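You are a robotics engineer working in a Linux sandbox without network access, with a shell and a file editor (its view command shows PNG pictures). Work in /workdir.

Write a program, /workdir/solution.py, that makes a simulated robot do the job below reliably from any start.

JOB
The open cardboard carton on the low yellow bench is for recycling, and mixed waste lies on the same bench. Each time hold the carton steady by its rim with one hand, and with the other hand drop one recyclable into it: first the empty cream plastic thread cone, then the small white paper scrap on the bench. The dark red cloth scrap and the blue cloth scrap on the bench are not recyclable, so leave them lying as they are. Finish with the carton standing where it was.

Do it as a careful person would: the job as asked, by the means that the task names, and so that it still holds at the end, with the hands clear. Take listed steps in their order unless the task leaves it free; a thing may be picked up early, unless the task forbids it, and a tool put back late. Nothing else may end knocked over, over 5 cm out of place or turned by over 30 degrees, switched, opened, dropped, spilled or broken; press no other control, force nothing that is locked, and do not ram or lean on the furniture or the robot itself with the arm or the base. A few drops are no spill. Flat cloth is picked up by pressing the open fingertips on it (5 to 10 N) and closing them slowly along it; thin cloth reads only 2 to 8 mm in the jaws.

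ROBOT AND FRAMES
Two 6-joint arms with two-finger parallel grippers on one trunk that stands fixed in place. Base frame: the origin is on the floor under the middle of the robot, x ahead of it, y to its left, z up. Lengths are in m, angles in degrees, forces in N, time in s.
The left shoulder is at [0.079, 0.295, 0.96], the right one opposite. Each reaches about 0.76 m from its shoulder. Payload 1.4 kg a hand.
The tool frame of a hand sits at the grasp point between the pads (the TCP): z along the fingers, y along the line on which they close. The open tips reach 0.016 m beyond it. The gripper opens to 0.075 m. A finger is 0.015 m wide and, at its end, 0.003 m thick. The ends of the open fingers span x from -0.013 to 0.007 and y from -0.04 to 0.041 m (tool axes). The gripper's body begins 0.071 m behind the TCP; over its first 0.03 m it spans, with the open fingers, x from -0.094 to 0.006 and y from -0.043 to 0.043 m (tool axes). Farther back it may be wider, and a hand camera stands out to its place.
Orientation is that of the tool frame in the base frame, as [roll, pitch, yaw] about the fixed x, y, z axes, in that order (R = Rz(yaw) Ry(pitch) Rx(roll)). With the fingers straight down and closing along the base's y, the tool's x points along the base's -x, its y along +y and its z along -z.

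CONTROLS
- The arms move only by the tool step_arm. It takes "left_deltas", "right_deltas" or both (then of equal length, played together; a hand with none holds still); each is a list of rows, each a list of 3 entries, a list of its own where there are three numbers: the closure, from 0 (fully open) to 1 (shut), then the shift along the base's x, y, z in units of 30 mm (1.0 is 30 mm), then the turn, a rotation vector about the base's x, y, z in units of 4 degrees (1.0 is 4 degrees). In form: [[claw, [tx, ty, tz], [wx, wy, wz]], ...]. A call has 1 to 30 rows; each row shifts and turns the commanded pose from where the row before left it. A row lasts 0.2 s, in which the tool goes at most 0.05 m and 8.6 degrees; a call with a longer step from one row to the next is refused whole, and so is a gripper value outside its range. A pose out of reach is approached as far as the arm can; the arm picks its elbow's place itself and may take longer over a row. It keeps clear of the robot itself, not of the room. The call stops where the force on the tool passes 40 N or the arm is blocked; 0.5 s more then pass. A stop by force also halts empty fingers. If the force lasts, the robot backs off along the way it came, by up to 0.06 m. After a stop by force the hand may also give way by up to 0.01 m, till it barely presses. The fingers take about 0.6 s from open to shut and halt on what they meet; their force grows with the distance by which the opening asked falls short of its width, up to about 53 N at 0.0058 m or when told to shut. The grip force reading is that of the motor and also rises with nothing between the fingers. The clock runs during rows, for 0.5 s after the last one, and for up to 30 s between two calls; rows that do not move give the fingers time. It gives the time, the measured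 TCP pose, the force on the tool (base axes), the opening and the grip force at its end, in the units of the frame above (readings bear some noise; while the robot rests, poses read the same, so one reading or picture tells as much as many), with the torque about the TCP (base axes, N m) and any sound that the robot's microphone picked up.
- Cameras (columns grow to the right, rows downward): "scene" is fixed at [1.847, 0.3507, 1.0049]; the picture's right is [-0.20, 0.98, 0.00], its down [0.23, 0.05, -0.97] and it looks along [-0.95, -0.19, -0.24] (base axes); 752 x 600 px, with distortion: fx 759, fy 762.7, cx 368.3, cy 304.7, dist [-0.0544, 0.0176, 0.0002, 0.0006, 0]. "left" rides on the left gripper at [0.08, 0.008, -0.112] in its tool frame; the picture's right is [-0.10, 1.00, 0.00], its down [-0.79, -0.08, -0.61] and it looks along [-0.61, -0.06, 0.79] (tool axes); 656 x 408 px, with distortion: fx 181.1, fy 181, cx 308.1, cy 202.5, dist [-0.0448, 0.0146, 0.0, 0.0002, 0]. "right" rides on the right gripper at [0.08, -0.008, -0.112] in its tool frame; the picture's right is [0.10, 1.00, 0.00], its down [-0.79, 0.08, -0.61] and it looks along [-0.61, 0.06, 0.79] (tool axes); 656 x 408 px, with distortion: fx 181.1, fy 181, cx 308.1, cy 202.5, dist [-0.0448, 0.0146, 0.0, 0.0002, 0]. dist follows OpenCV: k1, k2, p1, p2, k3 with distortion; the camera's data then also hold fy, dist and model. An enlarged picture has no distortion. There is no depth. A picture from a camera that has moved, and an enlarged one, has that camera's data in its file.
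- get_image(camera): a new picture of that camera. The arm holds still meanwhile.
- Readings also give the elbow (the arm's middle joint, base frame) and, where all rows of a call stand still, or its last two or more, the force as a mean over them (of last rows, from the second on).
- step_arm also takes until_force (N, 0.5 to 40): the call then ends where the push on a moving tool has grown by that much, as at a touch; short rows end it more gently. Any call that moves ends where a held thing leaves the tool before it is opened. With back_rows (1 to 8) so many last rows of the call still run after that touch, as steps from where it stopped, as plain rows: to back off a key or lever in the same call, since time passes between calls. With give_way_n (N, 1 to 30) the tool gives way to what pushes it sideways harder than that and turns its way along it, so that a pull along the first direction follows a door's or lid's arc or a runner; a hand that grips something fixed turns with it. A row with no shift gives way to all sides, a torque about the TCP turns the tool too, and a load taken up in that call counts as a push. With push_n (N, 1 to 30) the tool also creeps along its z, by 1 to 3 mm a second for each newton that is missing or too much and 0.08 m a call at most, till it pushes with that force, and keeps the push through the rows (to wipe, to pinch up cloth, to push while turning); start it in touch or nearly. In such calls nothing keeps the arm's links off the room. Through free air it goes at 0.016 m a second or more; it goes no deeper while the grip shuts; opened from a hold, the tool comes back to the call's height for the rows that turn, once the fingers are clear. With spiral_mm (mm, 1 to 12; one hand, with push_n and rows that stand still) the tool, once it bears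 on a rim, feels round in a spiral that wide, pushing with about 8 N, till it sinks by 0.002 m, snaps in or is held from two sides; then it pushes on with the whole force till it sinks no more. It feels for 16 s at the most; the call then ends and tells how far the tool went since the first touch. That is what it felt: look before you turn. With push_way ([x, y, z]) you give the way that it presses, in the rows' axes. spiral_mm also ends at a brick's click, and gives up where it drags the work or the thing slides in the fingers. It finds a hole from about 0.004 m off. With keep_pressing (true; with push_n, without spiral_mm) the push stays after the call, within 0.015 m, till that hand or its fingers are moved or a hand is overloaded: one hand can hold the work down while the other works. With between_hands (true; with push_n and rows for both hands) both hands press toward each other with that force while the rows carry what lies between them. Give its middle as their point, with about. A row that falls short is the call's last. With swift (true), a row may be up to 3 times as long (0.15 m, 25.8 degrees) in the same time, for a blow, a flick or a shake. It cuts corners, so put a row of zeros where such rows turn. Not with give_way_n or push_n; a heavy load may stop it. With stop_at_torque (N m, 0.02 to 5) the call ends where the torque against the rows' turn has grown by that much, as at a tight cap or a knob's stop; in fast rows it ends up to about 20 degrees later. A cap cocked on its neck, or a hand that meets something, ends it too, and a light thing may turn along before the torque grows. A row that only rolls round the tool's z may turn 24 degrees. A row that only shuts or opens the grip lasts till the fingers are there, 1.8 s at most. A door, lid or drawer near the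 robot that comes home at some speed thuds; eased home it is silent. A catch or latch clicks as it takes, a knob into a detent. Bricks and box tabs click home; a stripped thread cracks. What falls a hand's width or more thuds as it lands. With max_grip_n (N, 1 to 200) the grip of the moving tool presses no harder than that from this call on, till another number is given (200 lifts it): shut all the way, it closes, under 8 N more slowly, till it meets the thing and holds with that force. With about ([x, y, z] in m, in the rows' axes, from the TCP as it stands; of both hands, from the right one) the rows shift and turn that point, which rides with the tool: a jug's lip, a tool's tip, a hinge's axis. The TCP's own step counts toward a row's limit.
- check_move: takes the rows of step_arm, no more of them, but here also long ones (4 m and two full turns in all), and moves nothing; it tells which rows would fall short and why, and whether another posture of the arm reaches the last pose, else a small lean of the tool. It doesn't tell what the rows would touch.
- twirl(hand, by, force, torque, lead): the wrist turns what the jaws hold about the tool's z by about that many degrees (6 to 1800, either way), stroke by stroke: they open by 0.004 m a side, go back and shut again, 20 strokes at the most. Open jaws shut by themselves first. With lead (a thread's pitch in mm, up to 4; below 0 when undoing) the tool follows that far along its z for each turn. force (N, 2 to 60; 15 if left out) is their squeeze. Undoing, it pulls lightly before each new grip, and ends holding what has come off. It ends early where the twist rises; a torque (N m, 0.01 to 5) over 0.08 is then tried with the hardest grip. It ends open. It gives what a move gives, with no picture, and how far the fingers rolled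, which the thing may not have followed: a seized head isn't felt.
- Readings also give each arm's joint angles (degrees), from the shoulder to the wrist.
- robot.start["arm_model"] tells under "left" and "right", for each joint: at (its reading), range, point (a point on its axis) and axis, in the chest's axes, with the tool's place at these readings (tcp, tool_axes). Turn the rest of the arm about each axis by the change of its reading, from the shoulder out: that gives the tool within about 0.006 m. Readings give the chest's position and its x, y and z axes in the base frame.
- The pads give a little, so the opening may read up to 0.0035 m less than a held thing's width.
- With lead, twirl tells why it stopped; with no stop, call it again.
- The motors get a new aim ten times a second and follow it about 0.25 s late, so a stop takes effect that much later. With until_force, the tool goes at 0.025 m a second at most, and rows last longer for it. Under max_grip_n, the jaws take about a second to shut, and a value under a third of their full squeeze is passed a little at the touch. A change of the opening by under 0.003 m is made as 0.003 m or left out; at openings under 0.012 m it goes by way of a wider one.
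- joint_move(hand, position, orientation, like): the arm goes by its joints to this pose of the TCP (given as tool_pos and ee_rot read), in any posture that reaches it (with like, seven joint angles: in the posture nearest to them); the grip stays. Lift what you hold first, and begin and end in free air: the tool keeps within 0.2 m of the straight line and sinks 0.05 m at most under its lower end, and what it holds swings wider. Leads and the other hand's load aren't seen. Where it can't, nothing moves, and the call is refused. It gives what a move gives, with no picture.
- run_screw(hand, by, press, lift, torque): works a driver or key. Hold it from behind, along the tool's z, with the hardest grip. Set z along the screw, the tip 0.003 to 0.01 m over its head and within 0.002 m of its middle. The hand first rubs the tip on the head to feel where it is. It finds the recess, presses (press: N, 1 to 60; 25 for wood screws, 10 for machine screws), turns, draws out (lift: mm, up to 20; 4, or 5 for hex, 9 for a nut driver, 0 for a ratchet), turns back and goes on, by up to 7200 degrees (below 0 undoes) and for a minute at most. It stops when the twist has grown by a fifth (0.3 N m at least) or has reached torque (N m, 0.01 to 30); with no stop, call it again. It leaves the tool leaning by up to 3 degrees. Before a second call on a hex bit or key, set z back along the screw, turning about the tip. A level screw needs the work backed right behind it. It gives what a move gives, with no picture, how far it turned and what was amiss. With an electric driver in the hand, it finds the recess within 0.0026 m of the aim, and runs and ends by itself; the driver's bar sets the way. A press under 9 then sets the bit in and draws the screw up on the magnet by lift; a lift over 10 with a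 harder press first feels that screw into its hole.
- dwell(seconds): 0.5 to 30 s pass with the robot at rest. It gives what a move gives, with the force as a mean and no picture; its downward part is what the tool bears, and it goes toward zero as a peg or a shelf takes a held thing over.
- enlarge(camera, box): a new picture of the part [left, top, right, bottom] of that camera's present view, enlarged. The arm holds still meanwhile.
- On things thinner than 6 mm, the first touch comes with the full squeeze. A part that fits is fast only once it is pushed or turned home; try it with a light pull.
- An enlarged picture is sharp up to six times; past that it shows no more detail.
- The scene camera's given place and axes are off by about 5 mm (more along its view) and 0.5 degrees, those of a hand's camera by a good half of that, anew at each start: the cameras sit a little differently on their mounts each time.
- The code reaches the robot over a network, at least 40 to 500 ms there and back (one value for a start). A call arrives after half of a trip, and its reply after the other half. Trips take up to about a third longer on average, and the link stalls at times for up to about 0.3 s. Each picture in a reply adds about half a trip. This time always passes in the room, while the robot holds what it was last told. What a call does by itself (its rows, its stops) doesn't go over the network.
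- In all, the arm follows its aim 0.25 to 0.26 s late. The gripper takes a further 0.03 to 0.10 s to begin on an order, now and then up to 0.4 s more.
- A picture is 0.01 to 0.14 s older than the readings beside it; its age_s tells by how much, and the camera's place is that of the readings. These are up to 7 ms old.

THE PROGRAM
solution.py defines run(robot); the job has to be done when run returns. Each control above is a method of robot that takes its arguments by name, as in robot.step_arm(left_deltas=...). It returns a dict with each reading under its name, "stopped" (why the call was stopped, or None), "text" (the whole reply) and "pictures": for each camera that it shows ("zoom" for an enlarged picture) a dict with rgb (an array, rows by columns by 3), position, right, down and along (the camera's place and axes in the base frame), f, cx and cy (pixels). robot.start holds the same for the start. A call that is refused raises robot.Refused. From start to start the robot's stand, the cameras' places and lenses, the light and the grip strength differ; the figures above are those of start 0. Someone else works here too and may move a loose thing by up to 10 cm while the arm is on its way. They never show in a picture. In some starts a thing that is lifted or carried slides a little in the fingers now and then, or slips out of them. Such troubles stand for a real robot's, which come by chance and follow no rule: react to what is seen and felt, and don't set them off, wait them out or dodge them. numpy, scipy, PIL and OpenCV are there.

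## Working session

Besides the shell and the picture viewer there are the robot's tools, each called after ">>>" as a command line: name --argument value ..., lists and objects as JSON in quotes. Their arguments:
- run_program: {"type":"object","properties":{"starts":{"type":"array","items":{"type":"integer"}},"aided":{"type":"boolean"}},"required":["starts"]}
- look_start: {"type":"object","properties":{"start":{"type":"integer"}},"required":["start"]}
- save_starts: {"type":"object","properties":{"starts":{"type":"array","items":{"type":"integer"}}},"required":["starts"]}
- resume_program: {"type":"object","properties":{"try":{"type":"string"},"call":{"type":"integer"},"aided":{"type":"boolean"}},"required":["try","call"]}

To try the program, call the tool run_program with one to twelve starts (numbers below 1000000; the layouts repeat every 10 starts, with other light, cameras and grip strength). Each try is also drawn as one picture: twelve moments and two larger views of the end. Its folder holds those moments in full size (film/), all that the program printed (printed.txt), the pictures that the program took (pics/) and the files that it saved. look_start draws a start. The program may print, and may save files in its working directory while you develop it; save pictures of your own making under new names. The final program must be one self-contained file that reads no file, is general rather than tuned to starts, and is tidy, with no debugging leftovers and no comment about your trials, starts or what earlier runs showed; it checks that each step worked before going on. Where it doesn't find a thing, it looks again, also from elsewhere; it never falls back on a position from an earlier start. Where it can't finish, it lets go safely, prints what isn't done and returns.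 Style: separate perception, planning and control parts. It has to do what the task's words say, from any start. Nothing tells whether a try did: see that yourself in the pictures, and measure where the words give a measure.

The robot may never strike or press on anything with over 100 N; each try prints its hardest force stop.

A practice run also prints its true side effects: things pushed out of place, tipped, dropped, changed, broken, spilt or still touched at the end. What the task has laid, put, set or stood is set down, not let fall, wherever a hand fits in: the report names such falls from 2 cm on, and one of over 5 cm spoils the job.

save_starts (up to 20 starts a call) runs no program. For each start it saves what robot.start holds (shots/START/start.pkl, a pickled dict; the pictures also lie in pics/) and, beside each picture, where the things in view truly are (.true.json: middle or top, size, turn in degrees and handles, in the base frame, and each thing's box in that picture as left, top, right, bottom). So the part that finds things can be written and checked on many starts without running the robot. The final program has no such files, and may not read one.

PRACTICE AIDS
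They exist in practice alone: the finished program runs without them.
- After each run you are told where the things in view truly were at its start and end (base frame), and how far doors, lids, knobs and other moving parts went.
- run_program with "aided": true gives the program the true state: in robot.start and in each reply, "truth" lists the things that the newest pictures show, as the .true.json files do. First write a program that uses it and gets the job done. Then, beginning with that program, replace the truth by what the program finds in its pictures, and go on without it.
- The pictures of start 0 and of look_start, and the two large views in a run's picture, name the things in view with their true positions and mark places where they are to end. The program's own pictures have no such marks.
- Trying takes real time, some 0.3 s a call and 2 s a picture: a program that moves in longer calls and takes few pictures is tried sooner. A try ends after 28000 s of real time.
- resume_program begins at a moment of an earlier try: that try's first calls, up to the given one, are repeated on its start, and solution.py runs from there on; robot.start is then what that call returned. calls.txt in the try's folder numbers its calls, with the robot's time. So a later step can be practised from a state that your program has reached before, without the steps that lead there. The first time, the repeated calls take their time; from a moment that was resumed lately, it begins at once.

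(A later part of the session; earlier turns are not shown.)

```bash
cd /workdir; ls; ls dev runs; wc -l dev/p*.py; grep -v truth runs/005*/trace.txt | cut -c1-190 | sed 's/, /,/g; s/  */ /g'
```

```text
dev
pics
runs
shots
solution.py
start0
view
dev:
build.sh
calib.py
core.py
crop.py
edit.py
lib.py
montage.py
p1_head.py
p2_carton.py
p3_things.py
p4_plan.py
p5_ctrl.py
p6_job.py
replay.py
t1.py
t2.py
t3.py
tail.py

runs:
002_start4
003_start19
004_start4
005_start4
  134 dev/p1_head.py
  268 dev/p2_carton.py
  178 dev/p3_things.py
  270 dev/p4_plan.py
  133 dev/p5_ctrl.py
  267 dev/p6_job.py
 1250 total
search_carton [ 0.552 0.051 0.398 6.728 -0.212 -0.083 -0.002] q0.97 (1.4s)
search_carton [ 0.537 0.066 0.405 4.579 -0.224 -2.953 -0.093] q0.89 (1.0s)
look #1 left [0.537,0.0657,0.4049] [ 4.6 -0.2 -3. -0.1] q0.89 at [-148 184 411] h-5 t3 l-0.5 (1.1s)
search_carton [ 0.54 0.074 0.402 6.613 -1.293 3.131 -0.166] q0.94 (1.0s)
look #2 right [0.5399,0.0739,0.4021] [ 6.6 -1.3 3.1 -0.2] q0.94 at [-171 -135 424] h-7 t-3 l-0.7 (1.1s)
find_bench [-0.009 -0.029 0. ] [ 0.995 -0.105] (0.2s)
choose look at the bench: [ -70 -170 340] h-7 t-0 l0.0 open 0.075 gap [0.129] (0.0s)
route [[-70,-170,340]] gap 0.129 (0.1s)
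 #3 t6.1 r n6 c0.00 d[104 -24 -84] p[0.4912,-0.0988,0.7463] F[-8.7,-3.5,1.4] w0.075 g0.0 
look #4 right [0.541,0.074,0.4015] [ 6.7 -0.4 3.5 0.2] q0.95 at [ -70 -166 345] h-7 t0 l1.3 (0.5s)
find_thing #4 thread cone bench [ -84.5 -186.8 0. ] z[0. 0. 1.] (0.1s)
choose hold the rim: [-90 66 198] h-0 t25 l0.0 open 0.055 gap [0.021] (0.0s)
 #5 t8.0 l n2 c0.27 d[0 0 0] p[0.3749,0.2375,0.8155] F[0.2,0.7,0.0] w0.055 g0.0 
route [[-90,66,248]] gap 0.044 (0.1s)
 #6 t10.5 l n9 c0.27 d[ 65 -116 -163] p[0.4381,0.1236,0.6552] F[-5.4,2.7,4.1] w0.055 g0.2 
carton_change [-0.2 -0. 0. 0.1] q0.97 (0.4s)
look #8 left [0.5413,0.0693,0.4019] [ 6.7 -1.4 -2.3 1.8] q0.91 at [-96 66 253] h-1 t24 l-1.5 (0.4s)
 #9 t12.3 l n1 c0.27 d[ 4 4 -3] p[0.4449,0.1248,0.6527] F[-4.1,2.1,3.7] w0.055 g0.0 
 #10 t13.9 l n5 c0.27 d[ 0 0 -50] p[0.4433,0.1247,0.6037] F[-1.5,1.6,3.6] w0.055 g0.0 
 #11 t14.7 l n1 c0.27 d[ 1 0 -3] p[0.4433,0.1251,0.5997] F[-3.4,1.5,3.9] w0.055 g0.1 
look #12 left [0.5402,0.0688,0.4031] [ 6.7 -1.4 -2.8 1.8] q0.90 at [-90 67 197] h-0 t25 l-0.1 (0.4s)
 #13 t16.2 l n1 c0.27 d[-2 0 4] p[0.4433,0.1247,0.6001] F[3.1,-1.0,-4.2] w0.055 g0.0 
 #14 t21.0 l n2 c0.97 d[0 0 0] {'max_grip_n': 6.0} p[0.4429,0.1248,0.5997] F[-0.4,0.6,-0.7] w0.0029 g7.2 
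 #15 t22.0 dwell [(0.0029,7.7),(0.075,0.0)] 
choose take the thread cone: [ -86 -188 87] h31 t38 l5.0 open 0.06 gap [0.013] (0.4s)
 #16 t23.6 r n2 c0.20 d[0 0 0] p[0.4915,-0.0989,0.7467] F[-4.8,-0.8,0.2] w0.06 g0.1 
route [[-98,-197,166]] gap 0.026 (0.2s)
 #17 t26.1 r n9 c0.20 d[ -24 -30 -174] p[0.4704,-0.1315,0.5702] F[-0.1,0.5,3.8] w0.06 g0.1 
look #18 right [0.5406,0.0776,0.4066] [ 6.7 -0.3 3.6 1.2] q0.95 at [ -94 -200 164] h32 t38 l4.9 (0.4s)
find_thing #18 thread cone bench [ -83.6 -189.2 0. ] z[0. 0. 1.] (0.1s)
find_cloths [] (0.0s)
 #19 t27.6 r n1 c0.20 d[1 2 5] p[0.4651,-0.132,0.569] F[0.8,0.0,-2.0] w0.06 g0.1 
 #20 t29.6 r n7 c0.20 d[ 11 11 -80] p[0.4836,-0.1198,0.4978] F[-2.1,-1.8,7.2] w0.06 g0.1 
 #21 t30.4 r n1 c0.20 d[-4 -1 -4] p[0.4786,-0.1208,0.4925] F[1.3,-1.3,0.8] w0.06 g0.1 
 #22 t32.6 r n2 c0.97 d[0 0 0] {'max_grip_n': 10.0} p[0.4788,-0.1211,0.4924] F[-0.4,-0.4,2.2] w0.0402 g6.4 
 #23 t33.6 dwell [(0.0029,8.2),(0.0402,6.5)] 
 #24 t35.1 r n4 c0.97 d[ 5 1 33] p[0.4755,-0.123,0.5156] F[2.7,1.8,-6.4] w0.0402 g6.7 
choose let go over the carton: [ 60 -15 225] h53 t47 l0.0 open 0.0402 gap [0.018] (0.4s)
route [[-88,-192,325],[60,-15,325],[60,-15,325]] gap 0.021 (0.3s)
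 #25 t40.2 r n19 c0.97 d[123 191 209] p[0.6036,0.0682,0.7341] F[-9.6,-6.7,2.7] w0.0402 g6.6 
 #26 t42.6 r n9 c0.97 d[ 0 0 -100] p[0.6051,0.0686,0.6357] F[-10.6,-6.8,5.5] w0.0402 g7.1 
 #27 t43.8 r n2 c0.17 d[0 0 0] p[0.6048,0.0691,0.6358] F[-1.5,-1.3,1.1] w0.0622 g0.1 {'heard': 'thud'}
 #28 t45.9 dwell [(0.0029,8.0),(0.0622,0.1)] 
 #29 t47.5 r n5 c0.17 d[ 0 0 100] p[0.5992,0.0716,0.722] F[8.7,5.7,-4.3] w0.0622 g0.2 
choose look at the bench: [ -70 -170 340] h-7 t-0 l0.0 open 0.075 gap [0.089] (0.0s)
route [[70,-40,340],[-70,-170,340],[-70,-170,340]] gap 0.035 (0.2s)
 #30 t51.2 r n15 c0.17 d[-111 -169 15] p[0.4918,-0.0963,0.7496] F[2.1,1.8,-0.4] w0.0622 g0.1 
 #31 t52.4 r n2 c0.00 d[0 0 0] p[0.4922,-0.0963,0.7505] F[-3.6,-1.5,0.7] w0.075 g0.1 
 #32 t53.8 l n2 c0.27 d[0 0 0] p[0.4428,0.1251,0.5997] F[0.0,0.8,0.1] w0.0548 g0.0 
 #33 t55.4 l n5 c0.27 d[ 0 1 59] p[0.4418,0.1265,0.6551] F[2.5,-0.2,-2.9] w0.0548 g0.2 
choose look at the bench: [-10 20 280] h-7 t10 l0.0 open 0.075 gap [0.049] (0.0s)
route [[-10,20,280]] gap 0.049 (0.2s)
 #34 t57.0 l n4 c0.27 d[ 85 -38 23] p[0.5346,0.0834,0.6935] F[-3.3,0.7,3.1] w0.0548 g0.0 
 #35 t58.2 l n2 c0.00 d[0 0 0] p[0.5279,0.0858,0.6873] F[-6.7,2.7,1.6] w0.0747 g0.0 
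look #36 left [0.5392,0.0666,0.4037] [ 6.7 -1. -1.7 2.5] q0.95 at [ -9 20 284] h-6 t9 l0.4 (0.5s)
find_thing #36 thread cone inside [69.5 -9.6 0. ] z[0. 0. 1.] (0.0s)
choose look at the bench: [-70 170 340] h-7 t-0 l0.0 open 0.075 gap [0.077] (0.0s)
route [[-70,170,340]] gap 0.053 (0.2s)
 #37 t61.2 l n8 c0.00 d[-78 140 61] p[0.4482,0.228,0.738] F[-2.6,-0.6,-0.7] w0.0747 g0.1 
choose look at the bench: [-70 170 340] h-7 t-0 l0.0 open 0.075 gap [0.077] (0.0s)
look #38 left [0.5422,0.0725,0.4015] [ 6.7 -0.3 -2.2 2.4] q0.91 at [-75 165 337] h-7 t-0 l0.8 (0.6s)
find_thing #38 paper scrap bench [-58.7 158.1 0. ] z[0. 0. 1.] (0.0s)
choose hold the rim: [-90 -74 198] h-0 t25 l0.0 open 0.055 gap [0.015] (0.0s)
 #39 t63.9 r n2 c0.27 d[0 0 0] p[0.4905,-0.0978,0.7458] F[2.7,1.2,-0.2] w0.0543 g0.1 
route [[-90,-74,248]] gap 0.040 (0.1s)
 #40 t66.0 r n6 c0.27 d[-31 93 -92] p[0.4653,-0.0005,0.6623] F[1.7,1.3,1.2] w0.0543 g0.0 
carton_change [-0.7 2.5 -0. -0.5] q0.97 (0.4s)
look #42 right [0.5379,0.0859,0.4091] [ 6.7 -1.6 3.7 1.1] q0.95 at [-82 -77 253] h0 t25 l-0.5 (0.4s)
 #43 t67.7 r n1 c0.27 d[-3 8 2] p[0.4609,0.0019,0.6596] F[2.9,1.8,0.7] w0.0543 g0.0 
 #44 t69.3 r n5 c0.27 d[ 0 0 -50] p[0.4583,0.0014,0.6103] F[-0.3,-0.3,0.1] w0.0543 g0.0 
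look #45 right [0.5377,0.0876,0.4087] [ 6.7 -1.6 3.7 1.1] q0.94 at [-89 -76 202] h-0 t25 l-0.3 (0.4s)
 #46 t70.6 r n1 c0.27 d[0 2 0] p[0.4584,0.0025,0.61] F[-3.5,-3.9,2.4] w0.0543 g0.1 
 #47 t71.4 r n1 c0.27 d[-1 1 -3] p[0.4574,0.0041,0.6076] F[-1.8,-3.4,2.9] w0.0543 g0.0 
 #48 t75.3 r n2 c0.97 d[0 0 0] {'max_grip_n': 6.0} p[0.4579,0.0041,0.6075] F[-1.0,-1.0,3.7] w0.021 g4.8 
 #49 t76.3 dwell [(0.0747,0.0),(0.021,5.4)] 
choose take the paper scrap: [-60 158 16] h4 t15 l0.0 open 0.06 gap [0.024] (0.5s)
 #50 t78.4 l n2 c0.20 d[0 0 0] p[0.4481,0.2276,0.7381] F[2.7,-0.1,-1.5] w0.06 g0.0 
route [[-75,157,74]] gap 0.023 (0.2s)
 #51 t81.6 l n12 c0.20 d[ -1 -8 -268] p[0.4484,0.2217,0.4799] F[-2.8,1.1,4.8] w0.06 g0.0 
look #52 left [0.545,0.0721,0.3996] [ 6.7 -1.5 -2.5 2.8] q0.95 at [-79 160 80] h4 t15 l-1.5 (0.2s)
find_thing #52 paper scrap bench [-60.9 156.4 0. ] z[0. 0. 1.] (0.0s)
find_cloths [array([0.055,0.176])] (0.0s)
 #53 t82.7 l n1 c0.20 d[ 1 -2 -2] p[0.4527,0.2186,0.4786] F[-4.6,1.4,4.2] w0.06 g0.1 
 #54 t84.1 l n4 c0.20 d[ 15 3 -43] p[0.4677,0.2181,0.4361] F[-5.0,1.4,5.3] w0.06 g0.0 
 #55 t84.9 l n1 c0.20 d[-2 2 -4] p[0.4647,0.2202,0.4314] F[-5.4,0.8,4.8] w0.06 g0.0 
look #56 left [0.5457,0.0741,0.3995] [ 6.7 -1.5 -2.5 2.7] q1.00 at [-63 154 32] h4 t15 l-0.2 (0.2s)
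find_thing #56 paper scrap bench [-60.9 155.9 0. ] z[0. 0. 1.] (0.0s)
 #57 t86.0 l n1 c0.20 d[ 3 0 -4] p[0.4687,0.2191,0.428] F[-5.0,0.3,4.9] w0.06 g0.0 
 #58 t86.8 l n1 c0.20 d[-2 2 -4] p[0.4648,0.2227,0.4236] F[-3.8,-0.6,7.2] w0.06 g0.1 
 #59 t88.6 l n6 c0.20 d[0 0 0] {'push_n': 3.0,'push_way': [0,0,-1]} p[0.467,0.2223,0.4144] F[-5.0,1.0,8.2] w0.0598 g0.0 
 #60 t91.5 l n2 c0.97 d[0 0 0] {'max_grip_n': 5.0} p[0.4722,0.2217,0.4138] F[-4.2,1.7,6.9] w0.0309 g5.0 
 #61 t92.6 dwell [(0.0309,5.2),(0.0211,5.4)] 
 #62 t93.8 l n3 c0.97 d[ 5 -1 29] p[0.4601,0.224,0.4308] F[3.5,-1.4,-5.5] w0.0309 g5.2 
choose let go over the carton: [ 60 0 200] h-29 t31 l0.0 open 0.0309 gap [0.028] (0.2s)
route [[-68,159,256],[72,27,256],[60,0,256]] gap 0.030 (0.4s)
 #63 t98.9 l n19 c0.97 d[ 133 -141 212] p[0.6032,0.0854,0.6533] F[-11.6,4.1,3.1] w0.0309 g5.6 
 #64 t100.5 l n5 c0.97 d[ 0 0 -56] p[0.6029,0.0831,0.597] F[5.3,-1.3,-1.7] w0.0309 g5.1 
 #65 t101.7 l n2 c0.29 d[0 0 0] p[0.6033,0.0826,0.5961] F[-6.1,3.5,3.3] w0.0529 g0.1 
 #66 t103.7 dwell [(0.0529,0.1),(0.0211,6.2)] 
 #67 t104.9 l n3 c0.29 d[ 0 0 56] p[0.6025,0.0853,0.6427] F[12.0,-4.1,-6.2] w0.0529 g0.1 
choose look at the bench: [-70 170 340] h-7 t-0 l0.0 open 0.075 gap [0.07] (0.0s)
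route [[70,32,340],[-70,170,340],[-70,170,340]] gap 0.024 (0.2s)
 #68 t108.3 l n13 c0.29 d[-149 154 84] p[0.4518,0.2366,0.7261] F[6.5,-1.0,-3.1] w0.0529 g0.1 
 #69 t110.3 l n2 c0.00 d[0 0 0] p[0.4515,0.2358,0.7256] F[-0.1,-0.5,-0.1] w0.0748 g0.1 
 #70 t111.5 r n2 c0.27 d[0 0 0] p[0.4577,0.0049,0.6076] F[-0.7,-1.2,1.9] w0.0552 g0.0 
 #71 t113.2 r n6 c0.27 d[ 2 1 64] p[0.456,0.005,0.6597] F[4.4,3.6,-3.6] w0.0552 g0.0 
choose look at the bench: [-10 -20 280] h-7 t25 l0.0 open 0.075 gap [0.019] (0.1s)
route [[-10,-20,280]] gap 0.028 (0.2s)
 #72 t115.0 r n5 c0.27 d[72 62 21] p[0.5303,0.065,0.6907] F[-9.4,-8.2,3.0] w0.0552 g0.1 
 #73 t116.2 r n2 c0.00 d[0 0 0] p[0.5317,0.0679,0.6943] F[-4.8,-4.2,0.9] w0.075 g0.0 
look #74 right [0.5458,0.0829,0.4148] [ 6.6 -1.4 4.6 2.1] q0.96 at [-16 -13 280] h-5 t25 l0.6 (0.5s)
find_thing #74 paper scrap inside [35.3 28.2 0. ] z[0. 0. 1.] (0.0s)
choose look at the bench: [ -70 -170 340] h-7 t-0 l0.0 open 0.075 gap [0.138] (0.0s)
route [[-70,-170,340]] gap 0.028 (0.1s)
 #75 t119.2 r n8 c0.00 d[ -34 -161 66] p[0.4905,-0.0956,0.7468] F[-5.6,-3.4,-0.5] w0.075 g0.1 
choose look at the bench: [-70 170 340] h-7 t-0 l0.0 open 0.075 gap [0.07] (0.0s)
choose look at the bench: [ -70 -170 340] h-7 t-0 l0.0 open 0.075 gap [0.138] (0.0s)
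carton_change [ 0. 1.5 0. -0.5] q0.96 (0.4s)
```

```bash
cd /workdir; cat dev/p1_head.py dev/p6_job.py
```

```text
"""Drop a thread cone and a paper scrap into a carton that the other hand holds by its rim.

The hands' readings are some degrees and millimetres off. So every picture is first matched
with a model of the carton; that gives the hand's true turn and its place beside the carton.
Things are then located, and moves planned, in the carton's frame: origin under the middle
of its floor, x along it away from the short flap, y away from the long flap, z up.
"""
import copy
import functools
import itertools
from dataclasses import dataclass

import cv2
import numpy as np
from scipy.spatial.distance import cdist
from scipy.spatial.transform import Rotation

# Sizes of the things (m).
CARTON_LENGTH, CARTON_WIDTH, CARTON_HEIGHT, CARTON_WALL = 0.244, 0.136, 0.200, 0.004
FLAP_INSET, FLAP_GAP = 0.0025, 0.0025
LONG_FLAP_OUT, LONG_FLAP_DOWN = 0.066, 0.085
SHORT_FLAP_OUT, SHORT_FLAP_DOWN = 0.052, 0.034
CONE_HEIGHT, CONE_FOOT_RADIUS, CONE_TOP_RADIUS = 0.115, 0.028, 0.016
PAPER_SIZE, PAPER_HEIGHT = 0.032, 0.008
BENCH_HEIGHT, BENCH_LENGTH, BENCH_DEPTH, RAIL_HEIGHT = 0.40, 0.58, 0.28, 0.18


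# The hands (m, N).
JAW_SPAN, RELEASE_SLACK = 0.075, 0.022
FINGERTIPS = np.array([0.003, 0.0, 0.016])

CONE, PAPER = "thread cone", "paper scrap"
GRIP_FORCE = {CONE: 10.0, PAPER: 5.0}
RIM_FORCE = 6.0
UP = np.array([0.0, 0.0, 1.0])


# ----------------------------------------------------------------------------- geometry

def turn(axis, degrees):
    return cv2.Rodrigues(np.radians(degrees) * np.eye(3)["xyz".index(axis)])[0]


def unit(vectors):
    return vectors / np.maximum(np.linalg.norm(vectors, axis=-1, keepdims=True), 1e-12)


@dataclass
class Pose:
    """A frame: its origin, and its axes as the columns of a matrix."""
    origin: np.ndarray
    axes: np.ndarray

    def __matmul__(self, other):
        return Pose(self.place(other.origin), self.axes @ other.axes)

    def inverse(self):
        return Pose(-self.origin @ self.axes, self.axes.T)

    def place(self, points):
        return np.asarray(points) @ self.axes.T + self.origin

    def shifted(self, offset):
        return Pose(self.origin + offset, self.axes)

    def way_to(self, other):
        """The shift and the rotation vector (degrees) that lead to another pose."""
        return (other.origin - self.origin,
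                Rotation.from_matrix(other.axes @ self.axes.T).as_rotvec(degrees=True))


@dataclass
class Area:
    """A level rectangle about the origin of a pose."""
    pose: Pose
    size: tuple

    def holds(self, points, margin=0.0):
        return (np.abs(self.pose.inverse().place(points)[..., :2]) < np.array(self.size) / 2 + margin).all(-1)


CARTON_FLOOR = Area(Pose(np.zeros(3), np.eye(3)), (CARTON_LENGTH - 2 * CARTON_WALL, CARTON_WIDTH - 2 * CARTON_WALL))


def carton_walls(inset):
    """The four walls, that far inside the outer faces: a rim corner, the way along, the way down."""
    half_l, half_w = CARTON_LENGTH / 2 - inset, CARTON_WIDTH / 2 - inset
    corners = np.array([[-half_l, -half_w, CARTON_HEIGHT], [half_l, -half_w, CARTON_HEIGHT],
                        [half_l, half_w, CARTON_HEIGHT], [-half_l, half_w, CARTON_HEIGHT]])
    return np.array([[corner, following - corner, (inset - CARTON_HEIGHT) * UP]
                     for corner, following in zip(corners, np.roll(corners, -1, axis=0))])


def carton_flaps():
    """The upper faces of the two flaps that hang outward from the rim, given like the walls."""
    half_l, half_w = CARTON_LENGTH / 2, CARTON_WIDTH / 2
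    return np.array([[[FLAP_INSET - half_l, -half_w - FLAP_GAP, CARTON_HEIGHT],
                      [2 * (half_l - FLAP_INSET), 0, 0], [0, -LONG_FLAP_OUT, -LONG_FLAP_DOWN]],
                     [[-half_l - FLAP_GAP, FLAP_INSET - half_w, CARTON_HEIGHT],
                      [0, 2 * (half_w - FLAP_INSET), 0], [-SHORT_FLAP_OUT, 0, -SHORT_FLAP_DOWN]]])


def carton_panels():
    """The middle sheets of walls and flaps."""
    panels = np.concatenate([carton_walls(CARTON_WALL / 2), carton_flaps()])
    panels[:, 0, 2] -= CARTON_WALL / 2
    return panels


PANELS = carton_panels()


def finger_balls(opening):
    """Balls (x, y, z, radius; tool frame) that cover both fingers."""
    finger = np.array([[0.000, 0.002, 0.010, 0.006], [-0.008, 0.002, 0.008, 0.006],
                       [-0.002, 0.004, -0.005, 0.009], [-0.014, 0.003, -0.007, 0.008],
                       [-0.004, 0.008, -0.024, 0.012], [-0.025, 0.007, -0.027, 0.012]]
                      + [[x, 0.019, -0.052, 0.019] for x in (-0.011, -0.035, -0.06, -0.083)])
    finger[:, 1] += opening / 2
    return np.concatenate([finger, finger * [1, -1, 1, 1]])


PALM_BALLS = np.array([[x, y, -0.074, 0.023] for x in (-0.015, -0.045, -0.075) for y in (-0.023, 0.023)]
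                      + [[-0.044, 0, z, 0.035] for z in (-0.10, -0.135, -0.17)])
CAMERA_BALLS = np.array([[0.01, 0, -0.117, 0.02], [0.045, 0, -0.117, 0.022], [0.08, 0, -0.12, 0.027]])


def hand_balls(opening):
    return np.concatenate([finger_balls(opening), PALM_BALLS, CAMERA_BALLS])


def place_balls(pose, balls):
    return np.c_[pose.place(balls[:, :3]), balls[:, 3]]

class Overview:
    """The fixed camera, which tells whether the carton has moved."""

    FIRST_SPREAD = np.array([0.05, 0.05, 0.015, 10.0, 0.5, 0.5, 0.5])
    TRACK_SPREAD = np.array([0.02, 0.02, 0.0002, 5.0, 0.01, 0.01, 0.01])

    def __init__(self, robot):
        self.robot = robot
        picture = robot.start["pictures"]["scene"]
        self.gains = white_balance(picture)
        view = View(picture, self.gains)
        self.first = self.fit = search_carton(view, view.camera.origin, np.zeros(3), self.FIRST_SPREAD)

    def carton_change(self):
        """The change of the carton's x, y, z and heading since the last look; zero if it can't be seen."""
        if self.fit is None:
            return np.zeros(4)
        view = View(self.robot.get_image(camera="scene")["pictures"]["scene"], self.gains)
        last = self.fit.state
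        fit = track_carton(view, view.camera.origin, last, self.TRACK_SPREAD)
        if fit.quality < GOOD_FIT:
            fit = search_carton(view, view.camera.origin, last[4:], self.FIRST_SPREAD)
        self.fit = fit or self.fit
        return (self.fit.state - last)[:4]


class Job:
    """The sequence of steps, each checked before the next."""

    ATTEMPTS = 7
    GRIP_WIDTHS = {CONE: (0.026, 0.062), PAPER: (0.003, 0.05)}
    RIM_WIDTHS = (0.0015, 0.04)
    NO_LOAD = np.zeros((0, 4))

    # Places to look from, for a hand on the carton's +y side; the other hand mirrors them.
    PARKED = (-0.07, 0.17, 0.34)
    OVER_BENCH = (PARKED, (0.04, 0.19, 0.30), (-0.1, 0.2, 0.25))
    OVER_CARTON = ((-0.01, 0.02, 0.28), (0.08, 0.0, 0.3), (-0.05, -0.02, 0.34))

    def __init__(self, robot):
        readings = dict(robot.start)
        self.hands = [Hand(robot, side, readings) for side in ("left", "right")]
        self.overview = Overview(robot)
        self.bench = None
        self.holder = None
        self.to_do = [CONE, PAPER]

    def other(self, hand):
        return self.hands[1 - self.hands.index(hand)]

    def side_of(self, hand):
        """1 for the hand on the carton's +y side, -1 for the other."""
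        offset = hand.arm.points[0] - self.other(hand).arm.points[0]
        return np.sign(offset @ hand.fit.carton.axes[:, 1])

    def bench_top(self, hand):
        return Area(hand.fit.carton.inverse() @ self.bench, (BENCH_DEPTH, BENCH_LENGTH))

    def planner(self, hand, things=()):
        other_arm = place_balls(hand.fit.carton.inverse(), self.other(hand).balls) + [0, 0, 0, 0.005]
        obstacles = np.concatenate([other_arm] + [thing.balls for thing in things])
        return Planner(hand.arm, hand.joints, hand.fit, self.bench_top(hand).pose, obstacles)

    def travel(self, hand, goal, things=(), load=NO_LOAD):
        balls = np.concatenate([hand_balls(hand.opening), load])
        hand.move(self.planner(hand, things).route(hand.pose, goal, balls))

    def go_to_lookout(self, hand, place):
        goal = self.planner(hand).viewpoint(np.array(place) * [1, self.side_of(hand), 1])
        if np.linalg.norm(goal.origin - hand.pose.origin) > 0.025:
            self.travel(hand, goal)
        hand.set_jaws(JAW_SPAN)

    def look(self, hand, search=False):
        view = hand.look(search)
        if view is None and self.carton_moved():
            view = hand.look(search)
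        return view

    def carton_moved(self):
        """Check with the fixed camera; if the carton has moved, both hands take that over."""
        change = self.overview.carton_change()
        moved = np.linalg.norm(change[:2]) > 0.012 or abs(change[3]) > 3
        if moved:
            for hand in self.hands:
                hand.fit.state[:4] += change
        return moved

    def survey(self):
        """Find the carton with each hand, and the bench round it."""
        views = []
        for hand in self.hands:
            inward = -np.sign(hand.arm.points[0][1])
            view = hand.look()
            for offset in ((0.06, 0, 0), (0.06, -0.05 * inward, 0.03), (-0.04, 0, 0.03)):
                if view is None:
                    hand.steer([hand.home.shifted(offset)], 0.1)
                    view = hand.look()
            if view is None:
                raise Setback(f"the {hand.side} camera does not find the carton")
            if self.overview.fit is not None:
                excess = hand.fit.state[3] - self.overview.fit.state[3]
                hand.fit.state[[3, 6]] -= excess if abs(excess) < 10 else 0
            views.append(view)
        bench = find_bench(views) or find_bench([view for view in map(self.look, self.hands) if view] + views)
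        if bench is None:
            raise Setback("the bench is not found")
        self.bench = self.hands[0].fit.carton @ bench

    def search(self, name, first_hand, areas):
        """Look for a thing from one place after another, "on the bench" or "in the carton"."""
        hands = (first_hand, self.other(first_hand))
        for round_, area in itertools.product(range(len(self.OVER_BENCH)), areas):
            inside = area == "in the carton"
            for hand in hands[::-1] if inside else hands:
                if inside:
                    self.park(self.other(hand))
                if hand is self.holder:
                    self.let_go_of_rim()
                self.go_to_lookout(hand, (self.OVER_CARTON if inside else self.OVER_BENCH)[round_])
                view = self.look(hand, search=True)
                thing = view and find_thing(name, view, CARTON_FLOOR if inside else self.bench_top(hand))
                if inside:
                    self.park(hand)
                if thing:
                    return thing
        return None

    def park(self, hand):
        if hand is self.holder:
            self.let_go_of_rim()
        self.go_to_lookout(hand, self.PARKED)

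    def hold_rim(self, hand):
        if hand is self.holder and hand.grips(*self.RIM_WIDTHS):
            return
        if self.holder:
            self.park(self.holder)
        for _ in range(3):
            hold = self.planner(hand).rim_hold()
            hand.set_jaws(hold.opening)
            self.travel(hand, hold.entry)
            if not self.carton_moved():
                break
        if self.look(hand) is None:
            raise Setback("the carton's rim is not seen where it should be")
        self.holder = hand
        hand.move([hold.entry])
        hand.settle(hold.pose, 0.004)
        if self.look(hand) is None or np.linalg.norm(hand.pose.origin - hold.pose.origin) > 0.02:
            self.let_go_of_rim()
            raise Setback("the fingers are not astride the rim")
        hand.settle(hold.pose, 0.002)
        hand.grip(RIM_FORCE)
        if not hand.grips(*self.RIM_WIDTHS):
            self.let_go_of_rim()
            raise Setback("the fingers missed the rim")

    def let_go_of_rim(self):
        hand, self.holder = self.holder, None
        hand.set_jaws(0.055)
        hand.move([hand.pose.shifted(0.06 * UP)], 0.06)

    def reach_for(self, hand, thing):
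        """Bring the open hand before the thing, following it if it is moved meanwhile."""
        cloths = []
        for _ in range(4):
            grasp = self.planner(hand, cloths).grasp(thing)
            hand.set_jaws(grasp.opening)
            self.travel(hand, grasp.entry, [thing])
            view = self.look(hand)
            seen = view and find_thing(thing.name, view, self.bench_top(hand))
            if not seen:
                raise Setback(f"the {thing.name} is no longer seen where it was")
            cloths = find_cloths(view, self.bench_top(hand))
            shift = seen.middle - thing.middle
            pose = grasp.pose.shifted(shift)
            same_way = seen.pose.axes[:, 2] @ thing.pose.axes[:, 2] > 0.96
            clear = self.planner(hand, cloths).hand_gaps([pose], hand_balls(grasp.opening))[0] > 0
            if np.linalg.norm(shift) < 0.012 and same_way and clear:
                hand.move([grasp.entry.shifted(shift)])
                return seen, pose
            thing = seen
        raise Setback(f"the {thing.name} does not stay in one place")

    def pick_up(self, hand, thing):
        """Take the thing off the bench. Gives it as balls in the tool frame."""
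        thing, pose = self.reach_for(hand, thing)
        if thing.name == PAPER:
            hand.settle(pose.shifted(0.015 * UP), 0.005)
            view = self.look(hand)
            seen = view and find_thing(PAPER, view, self.bench_top(hand))
            if not seen or np.linalg.norm(seen.middle - thing.middle) > 0.015:
                raise Setback("the paper scrap is not under the fingers")
            hand.settle(pose.shifted(seen.middle - thing.middle + 0.007 * UP))
            hand.touch_down(3.0)
            thing = seen
        else:
            hand.settle(pose)
        hand.grip(GRIP_FORCE[thing.name])
        load = place_balls(hand.pose.inverse(), thing.balls)
        self.pick_pose = hand.pose
        if hand.grips(*self.GRIP_WIDTHS[thing.name]):
            hand.move([hand.pose.shifted(0.03 * UP)], 0.05)
        if not hand.grips(*self.GRIP_WIDTHS[thing.name]):
            raise Setback(f"the {thing.name} is not in the fingers")
        return load

    def drop_in(self, hand, name, load):
        release = self.planner(hand).release(hand.opening, load)
        self.travel(hand, release.entry, load=load)
        hand.settle(release.pose, 0.006)
        if not hand.grips(*self.GRIP_WIDTHS[name]):
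            raise Setback(f"the {name} has left the fingers")
        if not self.holder.grips(*self.RIM_WIDTHS):
            raise Setback("the rim has left the fingers")
        hand.set_jaws(hand.opening + RELEASE_SLACK)
        hand.wait(1.5)
        hand.move([release.entry])

    def free_hand(self, hand, name):
        """After a setback: put back what the hand still holds, open it and lift it clear."""
        hand.wait(1.0)
        if hand.grips(*self.GRIP_WIDTHS[name]):
            self.travel(hand, self.pick_pose.shifted(0.03 * UP), load=self.load)
            hand.settle(self.pick_pose, 0.004)
        if hand.pose.origin[2] < CONE_HEIGHT:
            hand.set_jaws(max(hand.opening, 0.058))
            hand.move([hand.pose.shifted(0.05 * UP)], 0.06)

    def recycle(self, name):
        picker = self.hands[name == CONE]
        areas, dropped = ["on the bench"], False
        for _ in range(self.ATTEMPTS):
            thing = self.search(name, picker, areas)
            if thing is None:
                if not dropped:
                    raise Setback(f"the {name} is not found")
                print(f"The {name} was let go inside the carton's mouth, but is not seen on its floor.")
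                return
            if CARTON_FLOOR.holds(thing.middle):
                return
            picker = max(self.hands, key=lambda hand: self.side_of(hand) * thing.middle[1])
            dropped = False
            try:
                self.hold_rim(self.other(picker))
                self.load = self.pick_up(picker, thing)
                areas = ["on the bench", "in the carton"]
                self.drop_in(picker, name, self.load)
                areas, dropped = ["in the carton", "on the bench"], True
            except Setback as setback:
                print(f"Trying again: {setback}.")
                self.free_hand(picker, name)
        raise Setback(f"the {name} could not be brought into the carton")

    def run(self):
        self.survey()
        while self.to_do:
            self.recycle(self.to_do[0])
            self.to_do.pop(0)
        for hand in self.hands:
            self.park(hand)
        self.carton_moved()


def run(robot):
    Job(robot).run()
```

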